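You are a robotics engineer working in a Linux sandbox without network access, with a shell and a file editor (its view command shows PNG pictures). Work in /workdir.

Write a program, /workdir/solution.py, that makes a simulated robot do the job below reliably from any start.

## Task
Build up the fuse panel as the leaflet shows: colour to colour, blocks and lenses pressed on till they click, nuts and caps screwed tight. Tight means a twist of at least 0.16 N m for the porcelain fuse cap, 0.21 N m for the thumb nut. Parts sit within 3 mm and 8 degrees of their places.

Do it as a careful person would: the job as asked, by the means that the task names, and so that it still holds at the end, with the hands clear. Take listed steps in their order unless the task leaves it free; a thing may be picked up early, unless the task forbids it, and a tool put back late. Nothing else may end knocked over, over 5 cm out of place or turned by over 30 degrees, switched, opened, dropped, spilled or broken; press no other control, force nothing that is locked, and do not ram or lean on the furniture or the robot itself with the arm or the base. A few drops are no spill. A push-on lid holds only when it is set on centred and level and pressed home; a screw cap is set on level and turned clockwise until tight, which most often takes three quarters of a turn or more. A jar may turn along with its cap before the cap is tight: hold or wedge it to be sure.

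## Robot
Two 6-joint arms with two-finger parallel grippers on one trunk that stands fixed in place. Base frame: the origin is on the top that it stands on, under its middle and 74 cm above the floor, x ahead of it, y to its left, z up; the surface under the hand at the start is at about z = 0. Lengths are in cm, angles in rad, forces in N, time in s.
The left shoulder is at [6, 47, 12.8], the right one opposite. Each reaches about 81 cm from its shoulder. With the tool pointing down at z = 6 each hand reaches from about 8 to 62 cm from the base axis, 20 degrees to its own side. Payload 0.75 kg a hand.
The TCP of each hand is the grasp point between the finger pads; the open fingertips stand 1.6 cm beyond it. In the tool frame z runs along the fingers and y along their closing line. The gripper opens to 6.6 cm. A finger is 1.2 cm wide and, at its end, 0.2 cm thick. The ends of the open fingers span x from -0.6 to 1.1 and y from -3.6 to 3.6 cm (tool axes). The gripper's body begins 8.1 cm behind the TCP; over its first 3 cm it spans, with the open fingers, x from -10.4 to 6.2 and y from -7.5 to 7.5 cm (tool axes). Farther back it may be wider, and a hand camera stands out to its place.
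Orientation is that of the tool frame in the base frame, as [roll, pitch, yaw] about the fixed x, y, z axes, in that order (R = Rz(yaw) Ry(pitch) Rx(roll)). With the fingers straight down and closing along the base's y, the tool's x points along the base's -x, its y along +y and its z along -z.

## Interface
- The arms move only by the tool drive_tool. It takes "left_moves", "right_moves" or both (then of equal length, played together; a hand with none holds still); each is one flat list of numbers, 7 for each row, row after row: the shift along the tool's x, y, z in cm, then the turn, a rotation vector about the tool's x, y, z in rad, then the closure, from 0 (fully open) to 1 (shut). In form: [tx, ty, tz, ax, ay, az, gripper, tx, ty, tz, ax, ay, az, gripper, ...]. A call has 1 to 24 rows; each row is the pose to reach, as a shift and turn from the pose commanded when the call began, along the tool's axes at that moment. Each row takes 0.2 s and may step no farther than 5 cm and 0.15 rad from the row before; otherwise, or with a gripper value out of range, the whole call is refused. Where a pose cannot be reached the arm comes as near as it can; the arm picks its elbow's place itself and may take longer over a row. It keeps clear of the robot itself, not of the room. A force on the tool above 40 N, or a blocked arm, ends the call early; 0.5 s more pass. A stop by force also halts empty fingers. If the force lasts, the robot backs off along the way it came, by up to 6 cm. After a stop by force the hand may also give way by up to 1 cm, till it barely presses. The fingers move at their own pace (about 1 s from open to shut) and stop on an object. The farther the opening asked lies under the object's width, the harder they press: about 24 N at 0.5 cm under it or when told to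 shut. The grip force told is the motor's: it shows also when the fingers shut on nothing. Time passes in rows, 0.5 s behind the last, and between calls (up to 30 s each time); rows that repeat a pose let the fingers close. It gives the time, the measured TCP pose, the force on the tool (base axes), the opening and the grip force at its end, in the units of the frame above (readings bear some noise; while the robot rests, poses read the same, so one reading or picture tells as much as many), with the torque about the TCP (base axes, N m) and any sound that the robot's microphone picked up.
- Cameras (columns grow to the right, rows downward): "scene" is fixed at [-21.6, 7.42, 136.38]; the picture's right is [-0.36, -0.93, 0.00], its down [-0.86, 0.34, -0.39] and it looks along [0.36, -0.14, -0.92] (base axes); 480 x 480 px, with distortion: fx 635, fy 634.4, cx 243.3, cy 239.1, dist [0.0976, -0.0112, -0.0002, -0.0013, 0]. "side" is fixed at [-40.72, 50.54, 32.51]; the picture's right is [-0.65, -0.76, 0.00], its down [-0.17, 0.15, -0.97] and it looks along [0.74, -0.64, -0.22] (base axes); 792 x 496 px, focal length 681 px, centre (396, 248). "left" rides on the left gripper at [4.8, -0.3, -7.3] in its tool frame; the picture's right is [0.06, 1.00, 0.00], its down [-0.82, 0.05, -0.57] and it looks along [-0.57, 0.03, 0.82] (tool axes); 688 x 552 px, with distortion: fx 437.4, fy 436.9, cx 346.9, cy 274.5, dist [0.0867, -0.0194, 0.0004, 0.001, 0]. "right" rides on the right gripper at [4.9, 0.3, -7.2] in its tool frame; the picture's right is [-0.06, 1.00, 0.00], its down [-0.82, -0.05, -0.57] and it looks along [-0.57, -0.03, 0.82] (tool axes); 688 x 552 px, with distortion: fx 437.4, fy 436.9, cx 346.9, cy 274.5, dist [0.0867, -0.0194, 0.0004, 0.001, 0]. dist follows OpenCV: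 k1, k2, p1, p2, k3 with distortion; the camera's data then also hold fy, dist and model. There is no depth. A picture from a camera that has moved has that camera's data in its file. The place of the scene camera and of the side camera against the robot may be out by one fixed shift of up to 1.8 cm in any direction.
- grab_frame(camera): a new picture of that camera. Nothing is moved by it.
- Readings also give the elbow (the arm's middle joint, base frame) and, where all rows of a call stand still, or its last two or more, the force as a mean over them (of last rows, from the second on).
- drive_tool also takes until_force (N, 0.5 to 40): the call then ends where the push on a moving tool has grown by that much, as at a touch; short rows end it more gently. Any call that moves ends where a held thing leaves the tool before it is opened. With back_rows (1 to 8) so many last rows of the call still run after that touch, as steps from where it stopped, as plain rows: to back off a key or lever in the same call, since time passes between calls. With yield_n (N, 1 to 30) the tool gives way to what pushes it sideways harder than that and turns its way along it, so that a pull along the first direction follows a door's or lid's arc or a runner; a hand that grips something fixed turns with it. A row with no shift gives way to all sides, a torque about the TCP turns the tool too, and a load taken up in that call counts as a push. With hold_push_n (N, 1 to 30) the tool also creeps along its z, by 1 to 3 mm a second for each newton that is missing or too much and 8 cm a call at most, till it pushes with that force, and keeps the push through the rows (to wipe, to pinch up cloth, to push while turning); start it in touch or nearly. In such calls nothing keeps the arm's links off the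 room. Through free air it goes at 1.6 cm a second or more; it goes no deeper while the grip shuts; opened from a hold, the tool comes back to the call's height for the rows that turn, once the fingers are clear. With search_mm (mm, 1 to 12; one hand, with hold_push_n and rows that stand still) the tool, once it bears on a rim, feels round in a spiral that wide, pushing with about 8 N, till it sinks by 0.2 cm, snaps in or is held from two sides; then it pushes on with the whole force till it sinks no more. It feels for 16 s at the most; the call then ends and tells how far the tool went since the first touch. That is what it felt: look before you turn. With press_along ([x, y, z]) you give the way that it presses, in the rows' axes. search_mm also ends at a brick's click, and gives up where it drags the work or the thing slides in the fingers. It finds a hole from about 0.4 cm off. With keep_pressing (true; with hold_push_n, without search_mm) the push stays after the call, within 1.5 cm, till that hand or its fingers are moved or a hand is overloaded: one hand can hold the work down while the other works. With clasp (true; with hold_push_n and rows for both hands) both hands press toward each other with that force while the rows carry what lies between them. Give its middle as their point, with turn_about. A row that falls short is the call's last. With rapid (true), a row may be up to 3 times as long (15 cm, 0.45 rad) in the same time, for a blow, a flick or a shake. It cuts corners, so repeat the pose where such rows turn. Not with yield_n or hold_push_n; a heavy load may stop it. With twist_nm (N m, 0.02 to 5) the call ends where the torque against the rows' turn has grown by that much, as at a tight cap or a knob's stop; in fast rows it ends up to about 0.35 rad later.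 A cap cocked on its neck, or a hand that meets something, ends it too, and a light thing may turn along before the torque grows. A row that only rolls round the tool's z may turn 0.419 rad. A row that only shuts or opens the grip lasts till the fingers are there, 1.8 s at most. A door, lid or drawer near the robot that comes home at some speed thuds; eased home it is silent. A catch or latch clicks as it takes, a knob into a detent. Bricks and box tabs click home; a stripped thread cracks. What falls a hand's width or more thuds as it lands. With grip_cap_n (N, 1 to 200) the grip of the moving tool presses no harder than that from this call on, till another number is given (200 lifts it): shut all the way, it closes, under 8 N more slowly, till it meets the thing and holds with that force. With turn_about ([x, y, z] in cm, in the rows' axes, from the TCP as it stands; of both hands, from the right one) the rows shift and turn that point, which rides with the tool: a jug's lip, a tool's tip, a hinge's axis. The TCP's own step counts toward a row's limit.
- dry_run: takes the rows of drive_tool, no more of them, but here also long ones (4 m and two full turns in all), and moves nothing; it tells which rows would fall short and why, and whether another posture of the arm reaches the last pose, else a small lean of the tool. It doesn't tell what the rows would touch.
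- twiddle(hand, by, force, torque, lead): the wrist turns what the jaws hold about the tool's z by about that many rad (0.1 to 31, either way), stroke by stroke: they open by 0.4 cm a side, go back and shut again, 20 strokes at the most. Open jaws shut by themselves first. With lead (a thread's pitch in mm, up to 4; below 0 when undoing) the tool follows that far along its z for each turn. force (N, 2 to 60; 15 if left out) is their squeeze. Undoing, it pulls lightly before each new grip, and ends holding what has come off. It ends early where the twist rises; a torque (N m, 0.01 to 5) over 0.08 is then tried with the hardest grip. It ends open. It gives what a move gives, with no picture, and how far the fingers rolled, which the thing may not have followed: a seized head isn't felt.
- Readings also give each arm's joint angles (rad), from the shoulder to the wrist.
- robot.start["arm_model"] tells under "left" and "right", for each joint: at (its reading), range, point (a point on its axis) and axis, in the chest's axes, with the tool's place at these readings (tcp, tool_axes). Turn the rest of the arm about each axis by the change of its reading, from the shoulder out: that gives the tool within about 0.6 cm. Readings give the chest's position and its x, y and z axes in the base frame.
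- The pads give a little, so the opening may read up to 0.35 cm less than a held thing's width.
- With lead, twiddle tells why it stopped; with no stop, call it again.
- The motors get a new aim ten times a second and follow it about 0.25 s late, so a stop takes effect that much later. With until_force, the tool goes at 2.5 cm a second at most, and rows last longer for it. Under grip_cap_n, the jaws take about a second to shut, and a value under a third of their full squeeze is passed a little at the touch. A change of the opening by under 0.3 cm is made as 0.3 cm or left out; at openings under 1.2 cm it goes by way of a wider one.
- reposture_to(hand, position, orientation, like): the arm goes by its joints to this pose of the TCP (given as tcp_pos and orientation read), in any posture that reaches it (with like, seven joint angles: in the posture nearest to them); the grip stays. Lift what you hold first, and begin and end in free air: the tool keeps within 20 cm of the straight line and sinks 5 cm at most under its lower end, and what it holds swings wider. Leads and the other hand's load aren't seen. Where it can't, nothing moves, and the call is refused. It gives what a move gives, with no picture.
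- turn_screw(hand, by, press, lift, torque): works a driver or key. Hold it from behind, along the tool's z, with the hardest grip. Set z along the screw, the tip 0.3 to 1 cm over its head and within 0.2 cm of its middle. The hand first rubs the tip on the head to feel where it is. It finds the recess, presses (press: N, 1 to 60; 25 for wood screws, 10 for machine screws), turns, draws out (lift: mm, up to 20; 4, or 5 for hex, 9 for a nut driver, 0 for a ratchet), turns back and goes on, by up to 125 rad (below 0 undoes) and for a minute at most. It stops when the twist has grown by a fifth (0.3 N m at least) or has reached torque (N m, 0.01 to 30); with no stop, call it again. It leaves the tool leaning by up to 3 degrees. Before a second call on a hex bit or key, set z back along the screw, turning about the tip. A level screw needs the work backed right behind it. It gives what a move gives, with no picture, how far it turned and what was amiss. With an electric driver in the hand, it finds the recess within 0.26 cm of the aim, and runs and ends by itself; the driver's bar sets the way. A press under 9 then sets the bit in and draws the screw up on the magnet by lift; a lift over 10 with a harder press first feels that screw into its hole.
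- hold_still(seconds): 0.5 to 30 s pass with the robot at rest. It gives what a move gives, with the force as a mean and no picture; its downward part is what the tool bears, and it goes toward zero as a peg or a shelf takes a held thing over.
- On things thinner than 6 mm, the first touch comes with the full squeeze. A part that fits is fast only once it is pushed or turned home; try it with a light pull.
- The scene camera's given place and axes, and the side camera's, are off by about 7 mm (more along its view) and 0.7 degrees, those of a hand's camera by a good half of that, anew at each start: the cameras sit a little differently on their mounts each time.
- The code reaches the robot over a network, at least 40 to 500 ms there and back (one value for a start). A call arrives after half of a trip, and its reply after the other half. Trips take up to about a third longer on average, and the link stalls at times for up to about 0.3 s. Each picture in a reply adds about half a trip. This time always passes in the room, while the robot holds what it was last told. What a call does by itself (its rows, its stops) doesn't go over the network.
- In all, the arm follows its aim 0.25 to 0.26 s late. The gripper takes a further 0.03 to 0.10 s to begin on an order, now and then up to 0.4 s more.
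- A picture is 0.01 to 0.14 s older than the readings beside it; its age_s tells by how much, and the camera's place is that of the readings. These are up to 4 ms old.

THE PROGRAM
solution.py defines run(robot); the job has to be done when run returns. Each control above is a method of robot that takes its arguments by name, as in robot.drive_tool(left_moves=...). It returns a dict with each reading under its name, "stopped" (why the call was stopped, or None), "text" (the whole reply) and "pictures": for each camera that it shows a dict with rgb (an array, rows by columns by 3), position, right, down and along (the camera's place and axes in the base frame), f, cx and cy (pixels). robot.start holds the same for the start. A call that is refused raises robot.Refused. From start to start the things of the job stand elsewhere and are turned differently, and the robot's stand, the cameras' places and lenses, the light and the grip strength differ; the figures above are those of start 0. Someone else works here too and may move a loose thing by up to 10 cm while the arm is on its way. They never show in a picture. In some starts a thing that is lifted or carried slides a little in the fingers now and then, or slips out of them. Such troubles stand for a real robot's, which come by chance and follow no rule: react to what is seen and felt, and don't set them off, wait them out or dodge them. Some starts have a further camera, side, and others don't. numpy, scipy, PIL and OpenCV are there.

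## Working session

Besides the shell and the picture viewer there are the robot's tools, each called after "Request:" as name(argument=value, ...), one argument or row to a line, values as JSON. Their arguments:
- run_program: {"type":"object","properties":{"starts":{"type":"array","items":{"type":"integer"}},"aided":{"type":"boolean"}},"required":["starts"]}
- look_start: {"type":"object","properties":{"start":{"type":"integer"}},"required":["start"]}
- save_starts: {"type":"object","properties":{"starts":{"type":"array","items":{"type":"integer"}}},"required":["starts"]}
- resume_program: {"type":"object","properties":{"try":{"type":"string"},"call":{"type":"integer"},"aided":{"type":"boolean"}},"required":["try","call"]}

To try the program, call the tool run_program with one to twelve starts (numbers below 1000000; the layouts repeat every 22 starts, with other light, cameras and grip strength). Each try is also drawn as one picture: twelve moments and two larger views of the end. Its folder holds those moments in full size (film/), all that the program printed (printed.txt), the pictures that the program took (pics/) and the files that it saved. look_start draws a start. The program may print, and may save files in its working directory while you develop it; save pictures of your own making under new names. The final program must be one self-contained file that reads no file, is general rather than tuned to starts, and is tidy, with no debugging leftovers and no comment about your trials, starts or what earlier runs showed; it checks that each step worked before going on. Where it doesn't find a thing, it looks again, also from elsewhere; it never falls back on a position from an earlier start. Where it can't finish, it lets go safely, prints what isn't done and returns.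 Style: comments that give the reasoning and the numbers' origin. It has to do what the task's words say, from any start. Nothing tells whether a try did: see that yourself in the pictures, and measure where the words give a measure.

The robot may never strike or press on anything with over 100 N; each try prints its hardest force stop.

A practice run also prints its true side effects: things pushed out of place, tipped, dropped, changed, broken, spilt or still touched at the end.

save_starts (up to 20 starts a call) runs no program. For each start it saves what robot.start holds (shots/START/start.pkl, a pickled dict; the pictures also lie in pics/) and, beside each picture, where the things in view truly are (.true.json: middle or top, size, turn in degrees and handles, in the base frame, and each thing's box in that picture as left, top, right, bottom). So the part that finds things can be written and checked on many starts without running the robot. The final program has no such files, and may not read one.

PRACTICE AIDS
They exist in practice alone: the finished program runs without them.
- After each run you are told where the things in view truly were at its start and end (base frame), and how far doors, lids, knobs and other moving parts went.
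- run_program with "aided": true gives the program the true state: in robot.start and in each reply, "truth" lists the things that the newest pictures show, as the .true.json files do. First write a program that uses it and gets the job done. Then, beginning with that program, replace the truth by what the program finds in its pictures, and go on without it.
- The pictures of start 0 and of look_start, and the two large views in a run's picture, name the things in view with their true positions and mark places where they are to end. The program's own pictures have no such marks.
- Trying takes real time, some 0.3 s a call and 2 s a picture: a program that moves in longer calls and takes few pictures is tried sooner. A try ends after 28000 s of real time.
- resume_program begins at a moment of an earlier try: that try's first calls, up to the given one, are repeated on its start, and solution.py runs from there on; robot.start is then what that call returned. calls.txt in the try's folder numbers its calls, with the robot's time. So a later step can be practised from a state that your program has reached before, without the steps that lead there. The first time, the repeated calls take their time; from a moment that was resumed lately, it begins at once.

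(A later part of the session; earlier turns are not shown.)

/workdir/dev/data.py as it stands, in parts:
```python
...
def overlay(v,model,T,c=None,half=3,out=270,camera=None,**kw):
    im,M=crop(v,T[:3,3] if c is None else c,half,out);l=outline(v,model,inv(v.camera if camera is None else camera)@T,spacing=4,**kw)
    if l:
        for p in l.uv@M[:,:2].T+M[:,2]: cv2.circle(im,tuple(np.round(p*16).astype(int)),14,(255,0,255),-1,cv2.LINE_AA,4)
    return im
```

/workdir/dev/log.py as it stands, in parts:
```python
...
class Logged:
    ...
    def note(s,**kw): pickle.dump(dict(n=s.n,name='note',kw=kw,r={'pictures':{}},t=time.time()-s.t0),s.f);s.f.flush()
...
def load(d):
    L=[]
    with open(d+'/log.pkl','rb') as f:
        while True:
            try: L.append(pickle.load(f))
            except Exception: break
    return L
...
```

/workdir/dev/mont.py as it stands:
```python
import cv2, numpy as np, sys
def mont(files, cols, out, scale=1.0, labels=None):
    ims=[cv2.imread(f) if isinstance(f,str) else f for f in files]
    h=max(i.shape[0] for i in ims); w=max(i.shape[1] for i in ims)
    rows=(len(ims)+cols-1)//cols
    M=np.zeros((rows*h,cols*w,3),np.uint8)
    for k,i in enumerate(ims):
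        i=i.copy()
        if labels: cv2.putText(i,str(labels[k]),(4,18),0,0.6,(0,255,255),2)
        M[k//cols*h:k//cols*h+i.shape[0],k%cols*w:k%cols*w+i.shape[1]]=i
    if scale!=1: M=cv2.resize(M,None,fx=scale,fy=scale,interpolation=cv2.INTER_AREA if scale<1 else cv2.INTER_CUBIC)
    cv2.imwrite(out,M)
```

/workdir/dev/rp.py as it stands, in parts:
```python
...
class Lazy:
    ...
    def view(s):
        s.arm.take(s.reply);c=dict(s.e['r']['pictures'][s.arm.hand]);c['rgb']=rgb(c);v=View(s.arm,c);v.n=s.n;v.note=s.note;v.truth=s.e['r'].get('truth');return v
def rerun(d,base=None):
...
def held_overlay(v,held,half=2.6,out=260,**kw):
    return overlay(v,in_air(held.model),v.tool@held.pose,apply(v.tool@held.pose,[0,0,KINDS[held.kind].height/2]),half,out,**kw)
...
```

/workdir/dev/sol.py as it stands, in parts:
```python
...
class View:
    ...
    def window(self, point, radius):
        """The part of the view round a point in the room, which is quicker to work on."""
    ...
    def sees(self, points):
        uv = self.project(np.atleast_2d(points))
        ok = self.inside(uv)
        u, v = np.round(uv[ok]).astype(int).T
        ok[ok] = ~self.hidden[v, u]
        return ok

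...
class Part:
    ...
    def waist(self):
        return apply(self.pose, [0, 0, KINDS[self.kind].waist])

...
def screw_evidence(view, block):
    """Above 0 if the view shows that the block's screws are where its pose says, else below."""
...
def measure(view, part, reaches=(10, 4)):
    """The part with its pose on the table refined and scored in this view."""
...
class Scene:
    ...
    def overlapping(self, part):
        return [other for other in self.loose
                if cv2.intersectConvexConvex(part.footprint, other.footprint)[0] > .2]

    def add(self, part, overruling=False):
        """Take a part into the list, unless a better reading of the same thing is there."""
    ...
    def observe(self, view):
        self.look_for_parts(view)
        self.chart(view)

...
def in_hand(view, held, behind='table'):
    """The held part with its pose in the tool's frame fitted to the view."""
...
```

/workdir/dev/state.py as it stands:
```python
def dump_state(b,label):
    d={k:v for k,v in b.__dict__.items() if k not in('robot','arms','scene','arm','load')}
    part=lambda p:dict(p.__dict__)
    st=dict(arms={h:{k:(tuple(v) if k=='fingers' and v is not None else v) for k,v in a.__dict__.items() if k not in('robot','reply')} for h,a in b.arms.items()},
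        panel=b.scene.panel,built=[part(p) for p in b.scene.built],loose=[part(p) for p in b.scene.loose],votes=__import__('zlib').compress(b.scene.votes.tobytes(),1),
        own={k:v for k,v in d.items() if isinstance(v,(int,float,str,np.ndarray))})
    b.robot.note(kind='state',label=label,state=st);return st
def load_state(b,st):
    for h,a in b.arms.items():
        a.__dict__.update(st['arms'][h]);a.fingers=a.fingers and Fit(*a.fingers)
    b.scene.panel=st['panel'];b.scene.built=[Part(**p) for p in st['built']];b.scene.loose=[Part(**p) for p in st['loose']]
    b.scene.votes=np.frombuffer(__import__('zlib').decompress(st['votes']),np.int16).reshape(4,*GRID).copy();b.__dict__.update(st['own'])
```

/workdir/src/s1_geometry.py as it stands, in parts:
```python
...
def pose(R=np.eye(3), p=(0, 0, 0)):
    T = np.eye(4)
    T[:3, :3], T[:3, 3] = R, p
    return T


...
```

```bash
cd /workdir/dev; cat > i3.py <<'EOF'
from rp import *
import sys
L=load('../runs/'+sys.argv[1]);kind=sys.argv[2];last={}
for e in L:
    if e['name']=='note' and e['kw'].get('kind')=='state':
        s=[(np.round(Part(**p).waist[:2],1).tolist(),round(float(p['score']),2)) for p in e['kw']['state']['loose'] if p['kind']==kind]
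        if s!=last.get('s'): print(e['n'],'list',s)
        last['s']=s
    for t in e['r'].get('truth') or []:
        if kind in t['name']:
            k=(round(t['centre'][0]/.6),round(t['centre'][1]/.6))
            if k not in last and t['centre'][2]<3: print('   ',e['n'],t['name'],t['centre'],t['yaw'],t['tilt']);last[k]=1
EOF
python3 i3.py 011_start6 cap; grep -n survey /tmp/s6.txt | cut -c1-900
```

```text
    0 porcelain fuse cap [26.0, 14.4, 2.1] 112.0 90
96 list [([5.0, 9.5], 0.91), ([25.8, 31.2], 0.88), ([25.6, 15.0], 0.97), ([50.2, 8.0], 0.57)]
    210 porcelain fuse cap [25.4, 23.9, 2.1] -173.0 90
314 list [([5.0, 9.5], 0.91), ([25.8, 31.2], 0.88), ([50.2, 8.0], 0.57)]
    716 porcelain fuse cap [25.5, 23.5, 2.1] -172.0 90
    717 porcelain fuse cap [24.2, 23.4, 2.1] -172.0 90
    725 porcelain fuse cap [24.2, 23.0, 2.0] -172.0 90
    728 porcelain fuse cap [23.1, 22.4, 2.1] -172.0 90
748 list [([5.0, 9.5], 0.91), ([50.2, 8.0], 0.57), ([23.9, 24.2], 0.86)]
    819 porcelain fuse cap [12.9, 7.2, 2.9] -110.0 1
831 list [([5.0, 9.5], 0.91), ([50.2, 8.0], 0.57)]
2:95 survey [(12, (0.88)), (12, (0.87))] [ 23.09 -10.75 0.01] grey cover 0.89, orange lens 0.84, brass nut 0.98, red ring 0.82, red cartridge 0.88, brass nut 0.97, blue cartridge 0.89, orange lens 0.87, green cartridge 0.86, blue ring 0.75, orange lens 0.87, white cap 0.91, white cap 0.88, green ring 0.91, blue block 0.92, white cap 0.97, white cap 0.57, green block 0.96,
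```

```bash
cd /workdir/dev; grep -n -E "choose|inspect|search|TROUBLE|FAILED|@@|refit" /tmp/s12.txt | sed -n 1,75p | cut -c1-170; python3 i3.py 011_start12 block
```

```text
3:94 @@ job ('block', 'blue') call 94 t 209.8
4:94 choose blue block cost 4.4 right tilt 35 [ 42.5 -45. 1.03]
5:97 inspect right blue block [ 46.01 -42.24 0.74] 0.96 -> None
6:97 search block blue [ 46.01 -42.24]
7:105 choose blue block cost 11.3 right tilt 0 [ 45. -50. 0.74]
8:107 inspect right blue block [ 44.94 -51.32 0.74] 0.98 -> (([-0.03, -0.06, -0.06]), '0.99 up -0.0')
9:113 refit [ 1.35 -0.01 1.2 ] [0.25 0.44 1.61] 0.88 w 4.48
10:116 refit [ 1.33 -0.01 1.28] [-0.19 0.77 -0.85] 0.85 w 4.48
11:121 inspect right blue block [ 44.88 -49.96 0.74] 0.98 -> (([ 0.11, -0.08, -0.07]), '0.98 up -0.0')
12:121 choose blue block cost 4.3 right tilt 45 [ 45. -50. 1.03]
13:124 inspect right blue block [ 44.99 -50.04 0.67] 0.98 -> (([ 0. , 0.02, -0.04]), '0.95 up -0.0')
14:131 refit [-0.17 -0.01 1.99] [0.98 0.83 0.12] 0.65 w 4.48
15:134 refit [-0.17 -0.01 1.99] [0.01 0.05 0.02] 0.65 w 4.48
16:139 inspect right blue block [ 45.15 -50.08 1.03] 0.98 -> (([-0.01, 0.02, -0.06]), '0.96 up 1.0')
17:139 choose blue block cost 0.1 right tilt 0 None
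18:141 inspect right blue block [ 45.14 -50.06 0.97] 0.96 -> (([-0.04, -0. , 0.04]), '0.90 up 1.0')
19:147 refit [ 0.42 -0.01 2.74] [-0.01 1.31 0.53] 0.57 w 1.38
20:148 @@ install ('block', 'blue') call 148 t 324.1
21:150 refit [ 0.43 -0. 2.75] [0.13 0.15 0.31] 0.58 w 1.38
31:164 @@ job ('block', 'green') call 164 t 353.3
32:164 choose green block cost 10.1 right tilt 35 [ 35. -50. 0.74]
33:166 inspect right green block [ 34.44 -52.53 0.74] 1.00 -> (([ 0.11, 0.01, -0.01]), '0.99 up -0.0')
34:171 refit [ 0.24 -1.03 1.47] [-0.14 0.36 -1.86] 0.85 w 1.98
35:173 refit [ 0.24 -1.04 1.47] [ 0.02 -0.02 -0.35] 0.86 w 1.98
36:178 inspect right green block [ 35.03 -50.09 0.74] 1.00 -> None
37:178 search block green [ 35.03 -50.09]
38:190 choose green block cost 9.5 right tilt 35 [ 35. -50. 0.74]
39:192 inspect right green block [ 35.04 -50.11 0.73] 1.00 -> (([ 0.07, 0.07, -0.02]), '0.99 up -0.0')
40:197 refit [ 0.38 -1.03 1.56] [0.93 1.61 2.05] 0.81 w 1.98
41:199 refit [ 0.38 -1.03 1.56] [ 0.04 -0.01 0.12] 0.84 w 1.98
42:204 inspect right green block [ 35.28 -49.96 0.74] 1.00 -> (([-0. , -0.04, -0.04]), '0.98 up -0.0')
43:204 choose green block cost 8.8 right tilt 20 [ 35. -50. 0.75]
44:206 inspect right green block [ 35.28 -50. 0.71] 0.98 -> (([-0. , -0.02, -0.01]), '0.99 up -0.0')
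45:211 refit [0.37 1.03 1.32] [ 0.18 -0.27 0.56] 0.80 w 1.98
46:213 refit [0.37 1.02 1.33] [0.03 0.05 0.37] 0.85 w 1.98
47:218 inspect right green block [ 34.95 -50.14 0.75] 0.98 -> (([-0. , -0.03, -0.06]), '0.99 up -0.0')
48:218 choose green block cost 4.2 right tilt 40 [ 35. -50. 1.03]
49:222 inspect right green block [ 34.95 -50.17 0.69] 0.99 -> (([0.01, 0.03, 0.01]), '1.00 up -0.0')
50:222 choose green block cost 9.5 right tilt 35 [ 35. -50. 0.74]
51:225 inspect right green block [ 34.95 -50.14 0.7 ] 1.00 -> (([-0. , -0.01, 0.02]), '0.99 up -0.0')
52:231 refit [ 0.24 -1.04 1.23] [ 0.32 -0.1 0.37] 0.84 w 1.98
53:233 refit [ 0.24 -1.04 1.23] [-0. -0.07 -0.04] 0.82 w 1.98
54:238 inspect right green block [ 35.28 -50.03 0.74] 1.00 -> (([-0.02, -0.06, -0.04]), '0.98 up -0.0')
55:238 choose green block cost 8.7 right tilt 20 [ 35. -50. 0.76]
56:240 inspect right green block [ 35.25 -50.09 0.71] 0.98 -> (([ 0.02, -0.01, -0.01]), '0.99 up -0.0')
57:246 refit [0.39 1.03 1.29] [ 0.02 -0.13 0.67] 0.81 w 1.98
58:248 refit [0.4 1.03 1.29] [ 0.04 -0.01 0.35] 0.86 w 1.98
59:253 inspect right green block [ 35.08 -49.96 0.76] 0.98 -> (([ 0.07, -0.02, -0.08]), '0.99 up -0.0')
60:253 choose green block cost 4.2 right tilt 40 [ 35. -50. 1.03]
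61:257 inspect right green block [ 35.15 -49.98 0.68] 0.99 -> (([-0.07, 0.03, 0.03]), '1.00 up -0.0')
62:257 choose green block cost 9.5 right tilt 35 [ 35. -50. 0.74]
63:260 inspect right green block [ 35.08 -49.95 0.71] 1.00 -> (([ 0.03, 0.01, -0.01]), '0.99 up -0.0')
64:266 refit [ 0.3 -1.04 1.31] [-0.29 -0.18 0.75] 0.83 w 1.98
65:268 refit [ 0.3 -1.03 1.31] [-0. -0.02 0. ] 0.82 w 1.98
66:273 inspect right green block [ 35.09 -49.96 0.74] 1.00 -> (([ 0. , -0.05, -0.02]), '0.98 up -0.0')
67:273 choose green block cost 8.7 right tilt 20 [ 35. -50. 0.75]
68:275 inspect right green block [ 35.09 -50.01 0.72] 0.98 -> (([ 0.02, -0.01, -0.03]), '0.98 up -0.0')
69:281 refit [0.36 1.03 1.33] [ 0.07 -0.14 0.1 ] 0.79 w 1.98
70:283 refit [0.36 1.03 1.33] [0.01 0.03 0.33] 0.87 w 1.98
71:288 inspect right green block [ 35.02 -49.96 0.75] 0.98 -> (([-0.04, -0.04, -0.04]), '0.99 up -0.0')
72:288 choose green block cost 4.2 right tilt 40 [ 35. -50. 1.03]
73:292 inspect right green block [ 34.99 -50. 0.71] 0.99 -> (([-0.01, 0.04, -0.01]), '1.00 up -0.0')
74:292 TROUBLE the green block could not be picked up ['_run_module_as_main', '_run_code', '<module>', 'run', 'build', 'fetch']
75:295 choose green block cost 9.5 right tilt 35 [ 35. -50. 0.75]
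76:298 inspect right green block [ 34.98 -49.96 0.71] 1.00 -> (([ 0.02, -0.01, 0.01]), '1.00 up -0.0')
77:304 refit [ 0.46 -1.04 1.48] [ 0.03 -0.05 0.43] 0.82 w 1.98
78:306 refit [ 0.46 -1.03 1.48] [0.02 0.02 0.12] 0.83 w 1.98
79:311 inspect right green block [ 35.03 -50.05 0.75] 1.00 -> (([-0.02, -0.04, -0.03]), '0.98 up -0.0')
80:311 choose green block cost 8.7 right tilt 20 [ 35. -50. 0.75]
81:313 inspect right green block [ 35.01 -50.09 0.72] 0.98 -> (([ 0. , -0.02, -0.02]), '0.99 up -0.0')
82:320 refit [0.43 1.03 1.46] [0.93 1.31 0.8 ] 0.81 w 1.98
83:322 refit [0.43 1.03 1.46] [0.02 0.05 0.32] 0.86 w 1.98
84:327 inspect right green block [ 35.12 -50.03 0.75] 0.98 -> (([ 0.02, -0.01, -0.06]), '0.99 up -0.0')
85:327 choose green block cost 4.2 right tilt 40 [ 35. -50. 1.03]
86:331 inspect right green block [ 35.15 -50.05 0.69] 0.99 -> (([-0.03, 0.01, 0.02]), '1.00 up -0.0')
    0 blue terminal block [46.7, -41.9, 0.8] 148.0 90
    0 green terminal block [35.1, -52.3, 0.8] -133.0 90
94 list [([46.0, -42.2], 0.96), ([34.4, -52.5], 1.0)]
    96 blue terminal block [45.5, -51.0, 0.8] 147.0 90
    117 blue terminal block [45.6, -49.6, 2.2] -116.0 89
148 list [([34.4, -52.5], 1.0)]
    157 blue terminal block [11.2, -25.8, 2.7] -174.0 1
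    169 green terminal block [35.0, -52.4, 0.8] -40.0 90
    174 green terminal block [35.4, -49.8, 1.5] 47.0 90
    201 green terminal block [35.8, -49.8, 0.8] 139.0 90
    499 green terminal block [37.9, -49.8, 1.8] 77.0 1
    500 green terminal block [38.2, -49.7, 1.1] 77.0 2
512 list []
    522 green terminal block [32.7, -23.5, 2.7] -174.0 1
```

```bash
cd /workdir/dev; cat > i1.py <<'EOF'
from rp import *
from mont import mont
import sys
ims=[];lab=[]
for d,ns in (('011_start12',(166,178,192,204,206,218,222,225,238,253,257)),):
    L,b,V,S=rerun(d)
    for lz in V:
        if lz.n in ns:
            v=lz.view()
            p=Part(**lz.note['part']);m=measure(v,p,(24,10,4));w=v.window(p.waist,4)
            print(lz.n,'%.2f'%m.score,m.pose[:3,2].round(1),p.pose[:3,2].round(1),'screws before %.2f now %.2f'%(p.screws,m.screws),'ev %.2f'%screw_evidence(v,p),(v.camera[:3,3]-p.waist).round(1))
            ims.append(overlay(v,p.model,p.pose,p.waist,3,330));lab+=[lz.n]
mont(ims,4,'/workdir/v/m1.png',1,lab)
EOF
python3 i1.py
```

```text
166 0.99 [-0.7 -0.7 -0. ] [-0.7 -0.7  0. ] screws before 2.32 now 0.00 ev 0.00 [-3.   2.6 12.8]
178 1.00 [-0.7  0.7 -0. ] [-0.7  0.7  0. ] screws before 2.32 now 0.00 ev 0.00 [ 2.4  2.7 12.5]
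192 0.99 [ 0.7 -0.7 -0. ] [ 0.7 -0.7  0. ] screws before 2.18 now 0.00 ev 0.00 [7.7 8.  8. ]
204 0.98 [ 1.   0.3 -0. ] [1.  0.3 0. ] screws before 2.18 now 0.00 ev 0.00 [-3.4 10.4  7.7]
206 0.98 [-1.  -0.3 -0. ] [-1.  -0.3 -0. ] screws before 0.00 now 0.00 ev 0.00 [-2.1  8.3 10.2]
218 0.99 [-0.7  0.7 -0. ] [-0.7  0.7 -0. ] screws before 0.00 now 0.00 ev 0.00 [ 5.8  6.2 10.2]
222 0.92 [ 0.7 -0.7  0. ] [-0.7  0.7 -0. ] screws before 0.00 now 1.18 ev -1.19 [-3.2  3.2 12.7]
225 0.99 [ 0.7 -0.7 -0. ] [ 0.7 -0.7 -0. ] screws before 2.38 now 0.00 ev 0.00 [7.4 7.8 7.8]
238 0.97 [ 1.   0.3 -0. ] [ 1.   0.3 -0. ] screws before 2.38 now 0.00 ev 0.00 [-3.3 10.3  7.5]
253 0.99 [-0.7  0.7 -0. ] [-0.7  0.7 -0. ] screws before 0.00 now 0.00 ev 0.00 [ 5.8  6.1 10.3]
257 0.91 [ 0.7 -0.7  0. ] [-0.7  0.7 -0. ] screws before 0.00 now 1.22 ev -1.23 [-3.3  3.1 12.5]
```

View /workdir/v/m1.png

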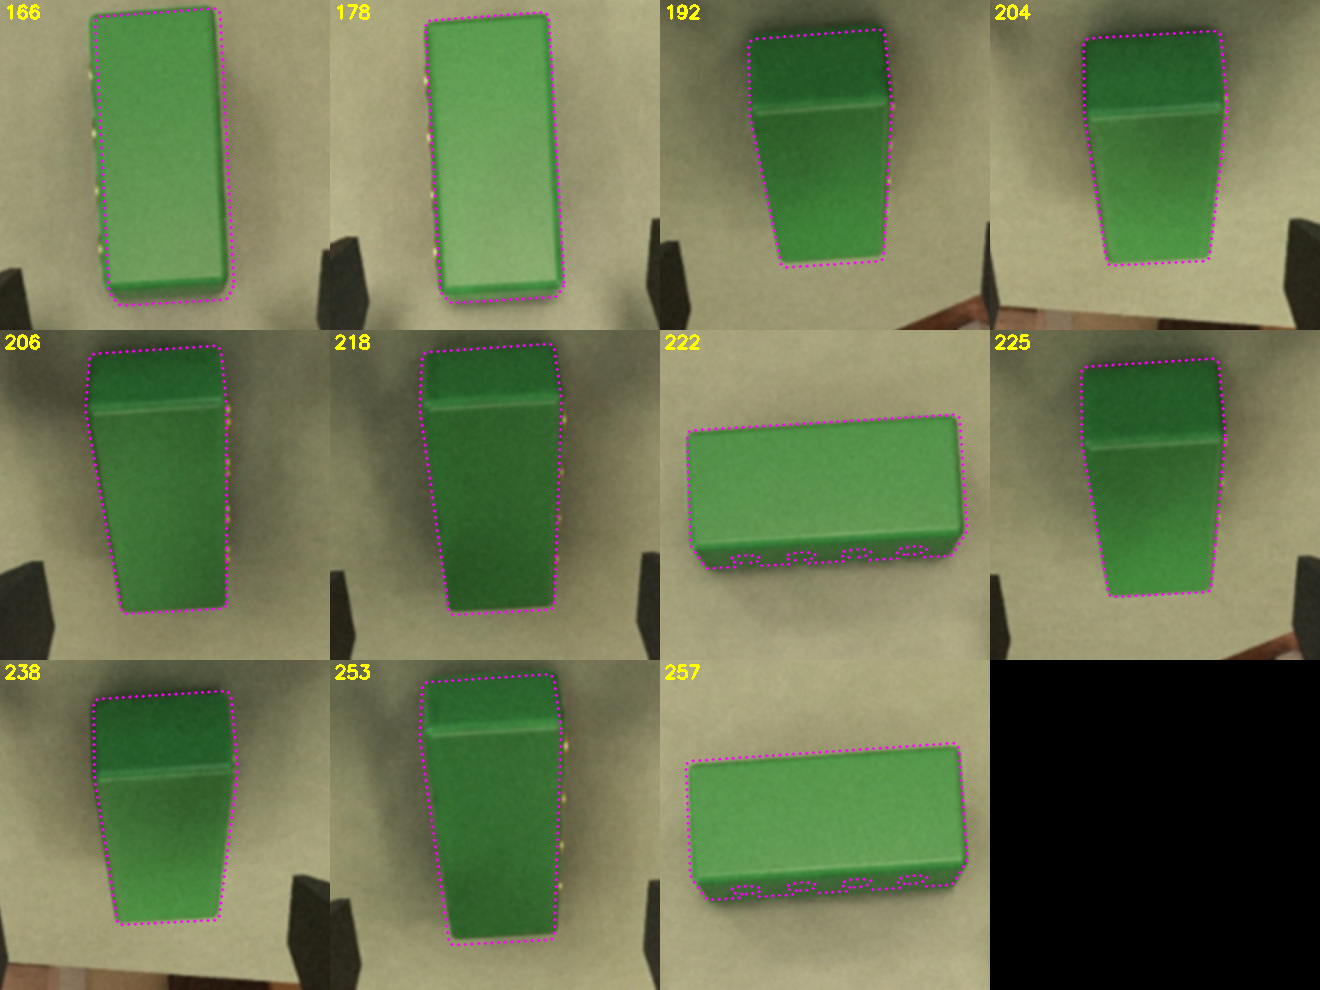

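```bash
cd /workdir/dev; cat > i4.py <<'EOF'
from rp import *
L,b,V,S=rerun('011_start12')
for lz in V:
    if lz.n in (166,178,192,204,206,218,225):
        v=lz.view();p=Part(**lz.note['part']);print(lz.n,'model screws to the right: %.2f'%(p.pose[:3,2]@v.camera[:3,0]))
    if lz.n==178:
        st=[e['kw']['state'] for e in L if e['name']=='note' and e['kw'].get('kind')=='state' and e['n']==164][0]
        load_state(b,st);b.scene.loose=[q for q in b.scene.loose if q.kind!='block']
        m=measure(v,p,(24,10,4));b.scene.add(m,overruling=True);print([(str(q),q.score,q.waist) for q in b.scene.overlapping(m)])
        b.scene.observe(v);print([(str(q),q.score,q.waist,q.pose[:3,2]) for q in b.scene.overlapping(m)])
for lz in V:
    if lz.n<94 or 178<lz.n<192:
        v=lz.view();p=Part(**[x for x in V if x.n==(166 if lz.n<94 else 192)][0].note['part'])
        if v.sees(p.waist)[0]: print(lz.n,'%.2f'%screw_evidence(v,p),(v.camera[:3,3]-p.waist).round(0))
EOF
python3 i4.py
```

```text
166 model screws to the right: 1.00
178 model screws to the right: 1.00
[('green block', np.float64(0.9957649359726549), array([ 35.04, -50.11,   0.73]))]
[('green block', np.float64(0.9959143356425728), array([ 35.04, -50.11,   0.73]), array([-0.73,  0.68, -0.  ]))]
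192 model screws to the right: 1.00
204 model screws to the right: 1.00
206 model screws to the right: -1.00
218 model screws to the right: -1.00
225 model screws to the right: 1.00
3 0.00 [-1. -2. 30.]
5 0.00 [-6. 14. 30.]
27 0.00 [-23.  32.  22.]
29 0.00 [-15.  21.  27.]
33 0.00 [-28.  27.  22.]
57 0.49 [-2. 76. 29.]
65 0.44 [-13.  58.  30.]
71 0.62 [-12.  44.  14.]
73 0.54 [-12.  48.  22.]
75 0.46 [-16.  47.  20.]
77 0.41 [-18.  49.  24.]
79 0.59 [-11.  48.  20.]
81 0.40 [-19.  49.  23.]
83 0.55 [-13.  46.  18.]
85 0.00 [-29.  44.  17.]
87 0.00 [-31.  41.  20.]
89 0.33 [-24.  49.  19.]
91 0.40 [-19.  50.  22.]
180 0.92 [-9.  6. 23.]
182 0.00 [ 1.  6. 23.]
186 1.26 [-12.  16.  23.]
188 0.92 [-10.   5.  23.]
```

```bash
cd /workdir/dev; awk '/@@ install \(.nut/{p=1} /@@ job \(.lens/{p=0} p' /tmp/s0.txt | cut -c1-260 | head -90
```

```text
453 @@ install ('nut', 'brass') call 453 t 845.0
456 refit [-0.06 -0.03 2.61] [-3.87 5.49 1.56] 0.32 w 2.69
456 aim [ 0.25 -0.1 -0.38 -0.01 -0. -0.18] 0.85 89
457 slide 0.30 {'until_force': 12} part [-10.8 -4.18 6.27] tilt 0.3 q6 -2.491 F [1.9, 3.8, 0.8] tw -0.009 w 2.69/24 
457 settle 0.05 part [-10.8 -4.18 6.27] tilt 0.3 q6 -2.491 F [1.9, 3.8, 0.8] tw -0.009 w 2.69/24 
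458 slide 0.20 {'until_force': 8} part [-10.63 -4.28 5.48] tilt 0.2 q6 -2.496 F [0.3, 1.1, -0.4] tw 0.020 w 2.69/24 STOP 4 force
461 stroke part [-10.52 -3.89 5.48] tilt 0.2 q6 2.838 F [1.7, 1.3, 8.5] tw 0.075 w 2.69/24 [(([-0.11, 0.43]), 2, [5.9, 7.6])]
469 TROUBLE the nut is not on its thread ['install', 'screw', 'take_hold']
474 choose brass nut cost 0.1 right tilt 0 None
476 inspect right brass nut [ 42.58 -51.56 0.85] 0.97 -> (([-0.07, -0.12, 0.02]), '0.88 up 1.0')
483 refit [ 0.6 -0. 1.96] [ 0.21 -1.02 0.6 ] 0.45 w 2.87
484 @@ install ('nut', 'brass') call 484 t 921.1
488 refit [ 0.47 -0.03 2.47] [-1.3 5.16 0.86] 0.31 w 2.69
488 aim [ 0.09 -0.49 0.15 -0.11 -0.07 -0.09] 0.86 113
489 slide 0.30 {'until_force': 12} part [-10.88 -3.98 6.64] tilt 0.8 q6 -2.510 F [0.6, -2.5, 4.4] tw -0.037 w 2.69/24 
490 slide part [-10.93 -3.99 6.64] tilt 0.6 q6 -2.517 F [-0.3, -4.2, 4.3] tw -0.071 w 2.69/24 
491 slide part [-10.95 -3.98 6.64] tilt 0.7 q6 -2.515 F [0.1, -0.9, 6.0] tw -0.070 w 2.69/24 
492 slide part [-10.96 -3.98 6.64] tilt 0.7 q6 -2.515 F [0.0, -1.1, 6.4] tw -0.051 w 2.69/24 
493 slide part [-10.97 -3.96 6.64] tilt 0.8 q6 -2.517 F [-0.8, -1.2, 6.8] tw -0.048 w 2.69/24 
494 slide part [-10.96 -3.97 6.64] tilt 0.7 q6 -2.517 F [-0.4, -3.5, 3.1] tw -0.033 w 2.69/24 
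494 settle 0.05 part [-10.96 -3.97 6.64] tilt 0.7 q6 -2.517 F [-0.4, -3.5, 3.1] tw -0.033 w 2.69/24 
495 slide 0.20 {'until_force': 8} part [-11.02 -4.01 6.57] tilt 0.9 q6 -2.517 F [0.0, 0.7, -0.4] tw -0.022 w 2.69/24 STOP 3 force
496 press 9.00 {'search_mm': 4} part [-10.87 -2.5 4.8 ] tilt 2.1 q6 -2.546 F [0.0, -0.2, 0.0] tw -0.022 w 2.69/24 the right tool went since the first touch: [1.43, -0.38, -1.8] | STOP 5 (right hand): it sank and bears again, or is held from two sides
497 stroke part [-10. -2.13 3.69] tilt 2.8 q6 -0.901 F [0.7, 1.7, 1.2] tw -0.066 w 2.69/24 STOP 15 torque grew by the amount asked [(([0.96, 1.93]), 45, [3.7, 7.5])]
502 tighten True 0.12 0.11 0.24 0.47 0.46 part [-9.84 -2.2 3.71] tilt 2.8 q6 -0.798 F [-0.1, -1.2, 1.6] tw 0.460 w 2.69/24 
507 seated nut [-0.06 0.1 -0.12] tilt 1.0 q 0.20 truth ([(([1.07, 1.84]), 42, [3.7, 7.4])], [28.1, -14.8], -95.0)
508 @@ job ('nut', 'brass') call 508 t 978.4
508 search nut brass [ 46 -48]
553 search nut brass [ 46 -48]
602 search nut brass [ 46 -48]
650 TROUBLE no brass nut is to be had ['<module>', 'run', 'build', 'fetch', 'choose']
654 search nut brass [ 46 -48]
699 search nut brass [ 46 -48]
749 search nut brass [ 46 -48]
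800 TROUBLE no brass nut is to be had ['<module>', 'run', 'build', 'fetch', 'choose']
803 search nut brass [ 46 -48]
852 search nut brass [ 46 -48]
900 search nut brass [ 46 -48]
949 TROUBLE no brass nut is to be had ['<module>', 'run', 'build', 'fetch', 'choose']
952 search nut brass [ 46 -48]
997 search nut brass [ 46 -48]
1048 search nut brass [ 46 -48]
1095 TROUBLE no brass nut is to be had ['<module>', 'run', 'build', 'fetch', 'choose']
1095 FAILED Job(kind='nut', colour='brass', place=(10.8, -4.2))
```

```bash
cd /workdir/dev; cat > i5.py <<'EOF'
from rp import *
from mont import mont
import sys
kind=sys.argv[1];ims=[];lab=[]
for d in sys.argv[2:]:
    L,b,V,S=rerun(d)
    for lz in V:
        if lz.note.get('kind')=='refit' and lz.note['held']['kind']==kind:
            v=lz.view();h=Part(**lz.note['held']);r=in_hand(v,h,lz.note['behind'])
            ims.append(held_overlay(v,r,2.4,240));lab.append('%s %d %.2f'%(d[9:],lz.n,r.score))
            print(d,lz.n,h.pose[:3,3].round(2),r.pose[:3,3].round(2),'%.2f w %.2f'%(r.score,v.width))
mont(ims[:36],6,'/workdir/v/m1.png',1,lab)
EOF
python3 i5.py nut 011_start0 011_start9 011_start1 011_start6 011_start12
```

```text
011_start0 474 [ 0.33 -0.01  2.06] [ 0.24 -0.02  1.98] 0.17 w 3.71
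011_start0 506 [ 0.6  -0.    1.96] [0.45 0.01 2.06] 0.23 w 3.67
011_start9 470 [ 0.39 -0.01  1.84] [ 0.37 -0.01  1.91] 0.18 w 3.68
011_start9 531 [ 0.22 -0.01  1.92] [-0.03  0.01  1.83] 0.17 w 3.71
011_start1 549 [ 0.39 -0.01  1.95] [ 0.45 -0.03  1.86] 0.11 w 3.73
011_start1 729 [ 0.37 -0.01  2.03] [ 0.44 -0.01  1.93] 0.16 w 3.67
011_start6 521 [0.41 0.01 2.02] [0.42 0.03 1.81] 0.14 w 3.72
011_start6 623 [0.3  0.01 1.98] [0.43 0.01 1.91] 0.21 w 3.70
011_start12 899 [ 0.5  -0.01  2.  ] [0.27 0.02 2.28] 0.22 w 3.68
011_start12 912 [-0.16 -0.    2.38] [-0.04  0.01  2.44] 0.67 w 2.82
011_start12 1023 [ 0.44 -0.    2.02] [ 0.25 -0.01  2.05] 0.22 w 3.68
```

View /workdir/v/m1.png

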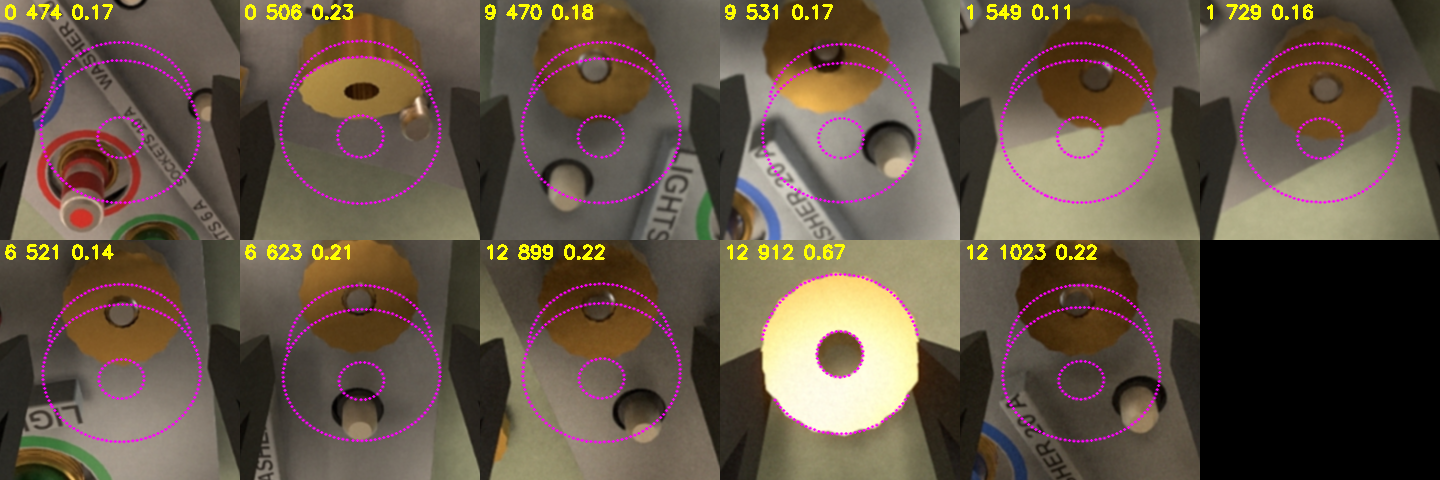

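```bash
cd /workdir/dev; cat >> rp.py <<'EOF'
def noted(d,kind,base=None):
    """(view, note) for notes that follow their picture"""
    L,b,V,S=rerun(d,base);byn={lz.n:lz for lz in V};last=None
    for e in L:
        if e['name']=='grab_frame': last=byn[e['n']]
        if e['name']=='note' and e['kw'].get('kind')==kind: yield last,e['kw'],b
EOF
cat > i5.py <<'EOF'
from rp import *
from mont import mont
import sys
kind=sys.argv[1];ims=[];lab=[]
for d in sys.argv[2:]:
    for lz,note,b in noted(d,'refit'):
        if note['held']['kind']==kind:
            v=lz.view();h=Part(**note['held']);r=in_hand(v,h,note['behind'])
            ims.append(held_overlay(v,r,2.4,240));lab.append('%s %d %.2f'%(d[9:],lz.n,r.score))
            print(d,lz.n,h.pose[:3,3].round(2),r.pose[:3,3].round(2),'%.2f w %.2f'%(r.score,v.width))
mont(ims[:30],6,'/workdir/v/m1.png',1,lab)
EOF
python3 i5.py nut 011_start0 011_start9 011_start1 011_start6 011_start12
```

```text
011_start0 452 [ 0.27 -0.    2.04] [ 0.33 -0.01  2.06] 0.49 w 2.69
011_start0 456 [ 0.33 -0.01  2.06] [-0.04 -0.03  2.58] 0.32 w 2.69
011_start0 483 [0.58 0.   2.06] [0.6  0.   1.96] 0.45 w 2.87
011_start0 488 [ 0.6  -0.    1.96] [ 0.43 -0.02  2.52] 0.31 w 2.69
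011_start9 367 [ 0.34 -0.    1.93] [ 0.39 -0.01  1.83] 0.52 w 2.85
011_start9 371 [ 0.39 -0.01  1.84] [ 0.39 -0.01  1.86] 0.36 w 2.85
011_start9 480 [0.2  0.   2.01] [ 0.22 -0.01  1.92] 0.56 w 2.85
011_start9 483 [ 0.22 -0.01  1.92] [ 0.23 -0.01  1.93] 0.54 w 2.85
011_start1 456 [0.28 0.   2.02] [ 0.39 -0.01  1.94] 0.55 w 2.90
011_start1 460 [ 0.39 -0.01  1.95] [ 0.39 -0.02  1.95] 0.35 w 2.90
011_start1 558 [ 0.41 -0.    2.01] [ 0.37 -0.01  2.03] 0.49 w 2.85
011_start1 562 [ 0.37 -0.01  2.03] [ 0.37 -0.01  2.03] 0.45 w 2.85
011_start6 427 [0.41 0.   2.02] [0.41 0.01 2.02] 0.48 w 2.88
011_start6 431 [0.41 0.01 2.02] [0.4  0.02 2.03] 0.40 w 2.88
011_start6 531 [0.44 0.   1.99] [0.3  0.01 1.98] 0.57 w 2.86
011_start6 535 [0.3  0.01 1.98] [0.29 0.01 2.  ] 0.39 w 2.86
011_start12 797 [ 0.48 -0.    2.  ] [ 0.51 -0.01  2.  ] 0.66 w 2.69
011_start12 800 [ 0.5  -0.01  2.  ] [ 0.51 -0.01  2.  ] 0.39 w 2.69
011_start12 910 [-0.16 -0.    2.38] [-0.04  0.01  2.44] 0.71 w 2.82
011_start12 912 [-0.04  0.01  2.44] [-0.04  0.01  2.45] 0.67 w 2.82
011_start12 924 [0.45 0.   1.99] [ 0.44 -0.    2.02] 0.69 w 2.69
011_start12 928 [ 0.44 -0.    2.02] [ 0.44 -0.01  2.04] 0.34 w 2.69
```

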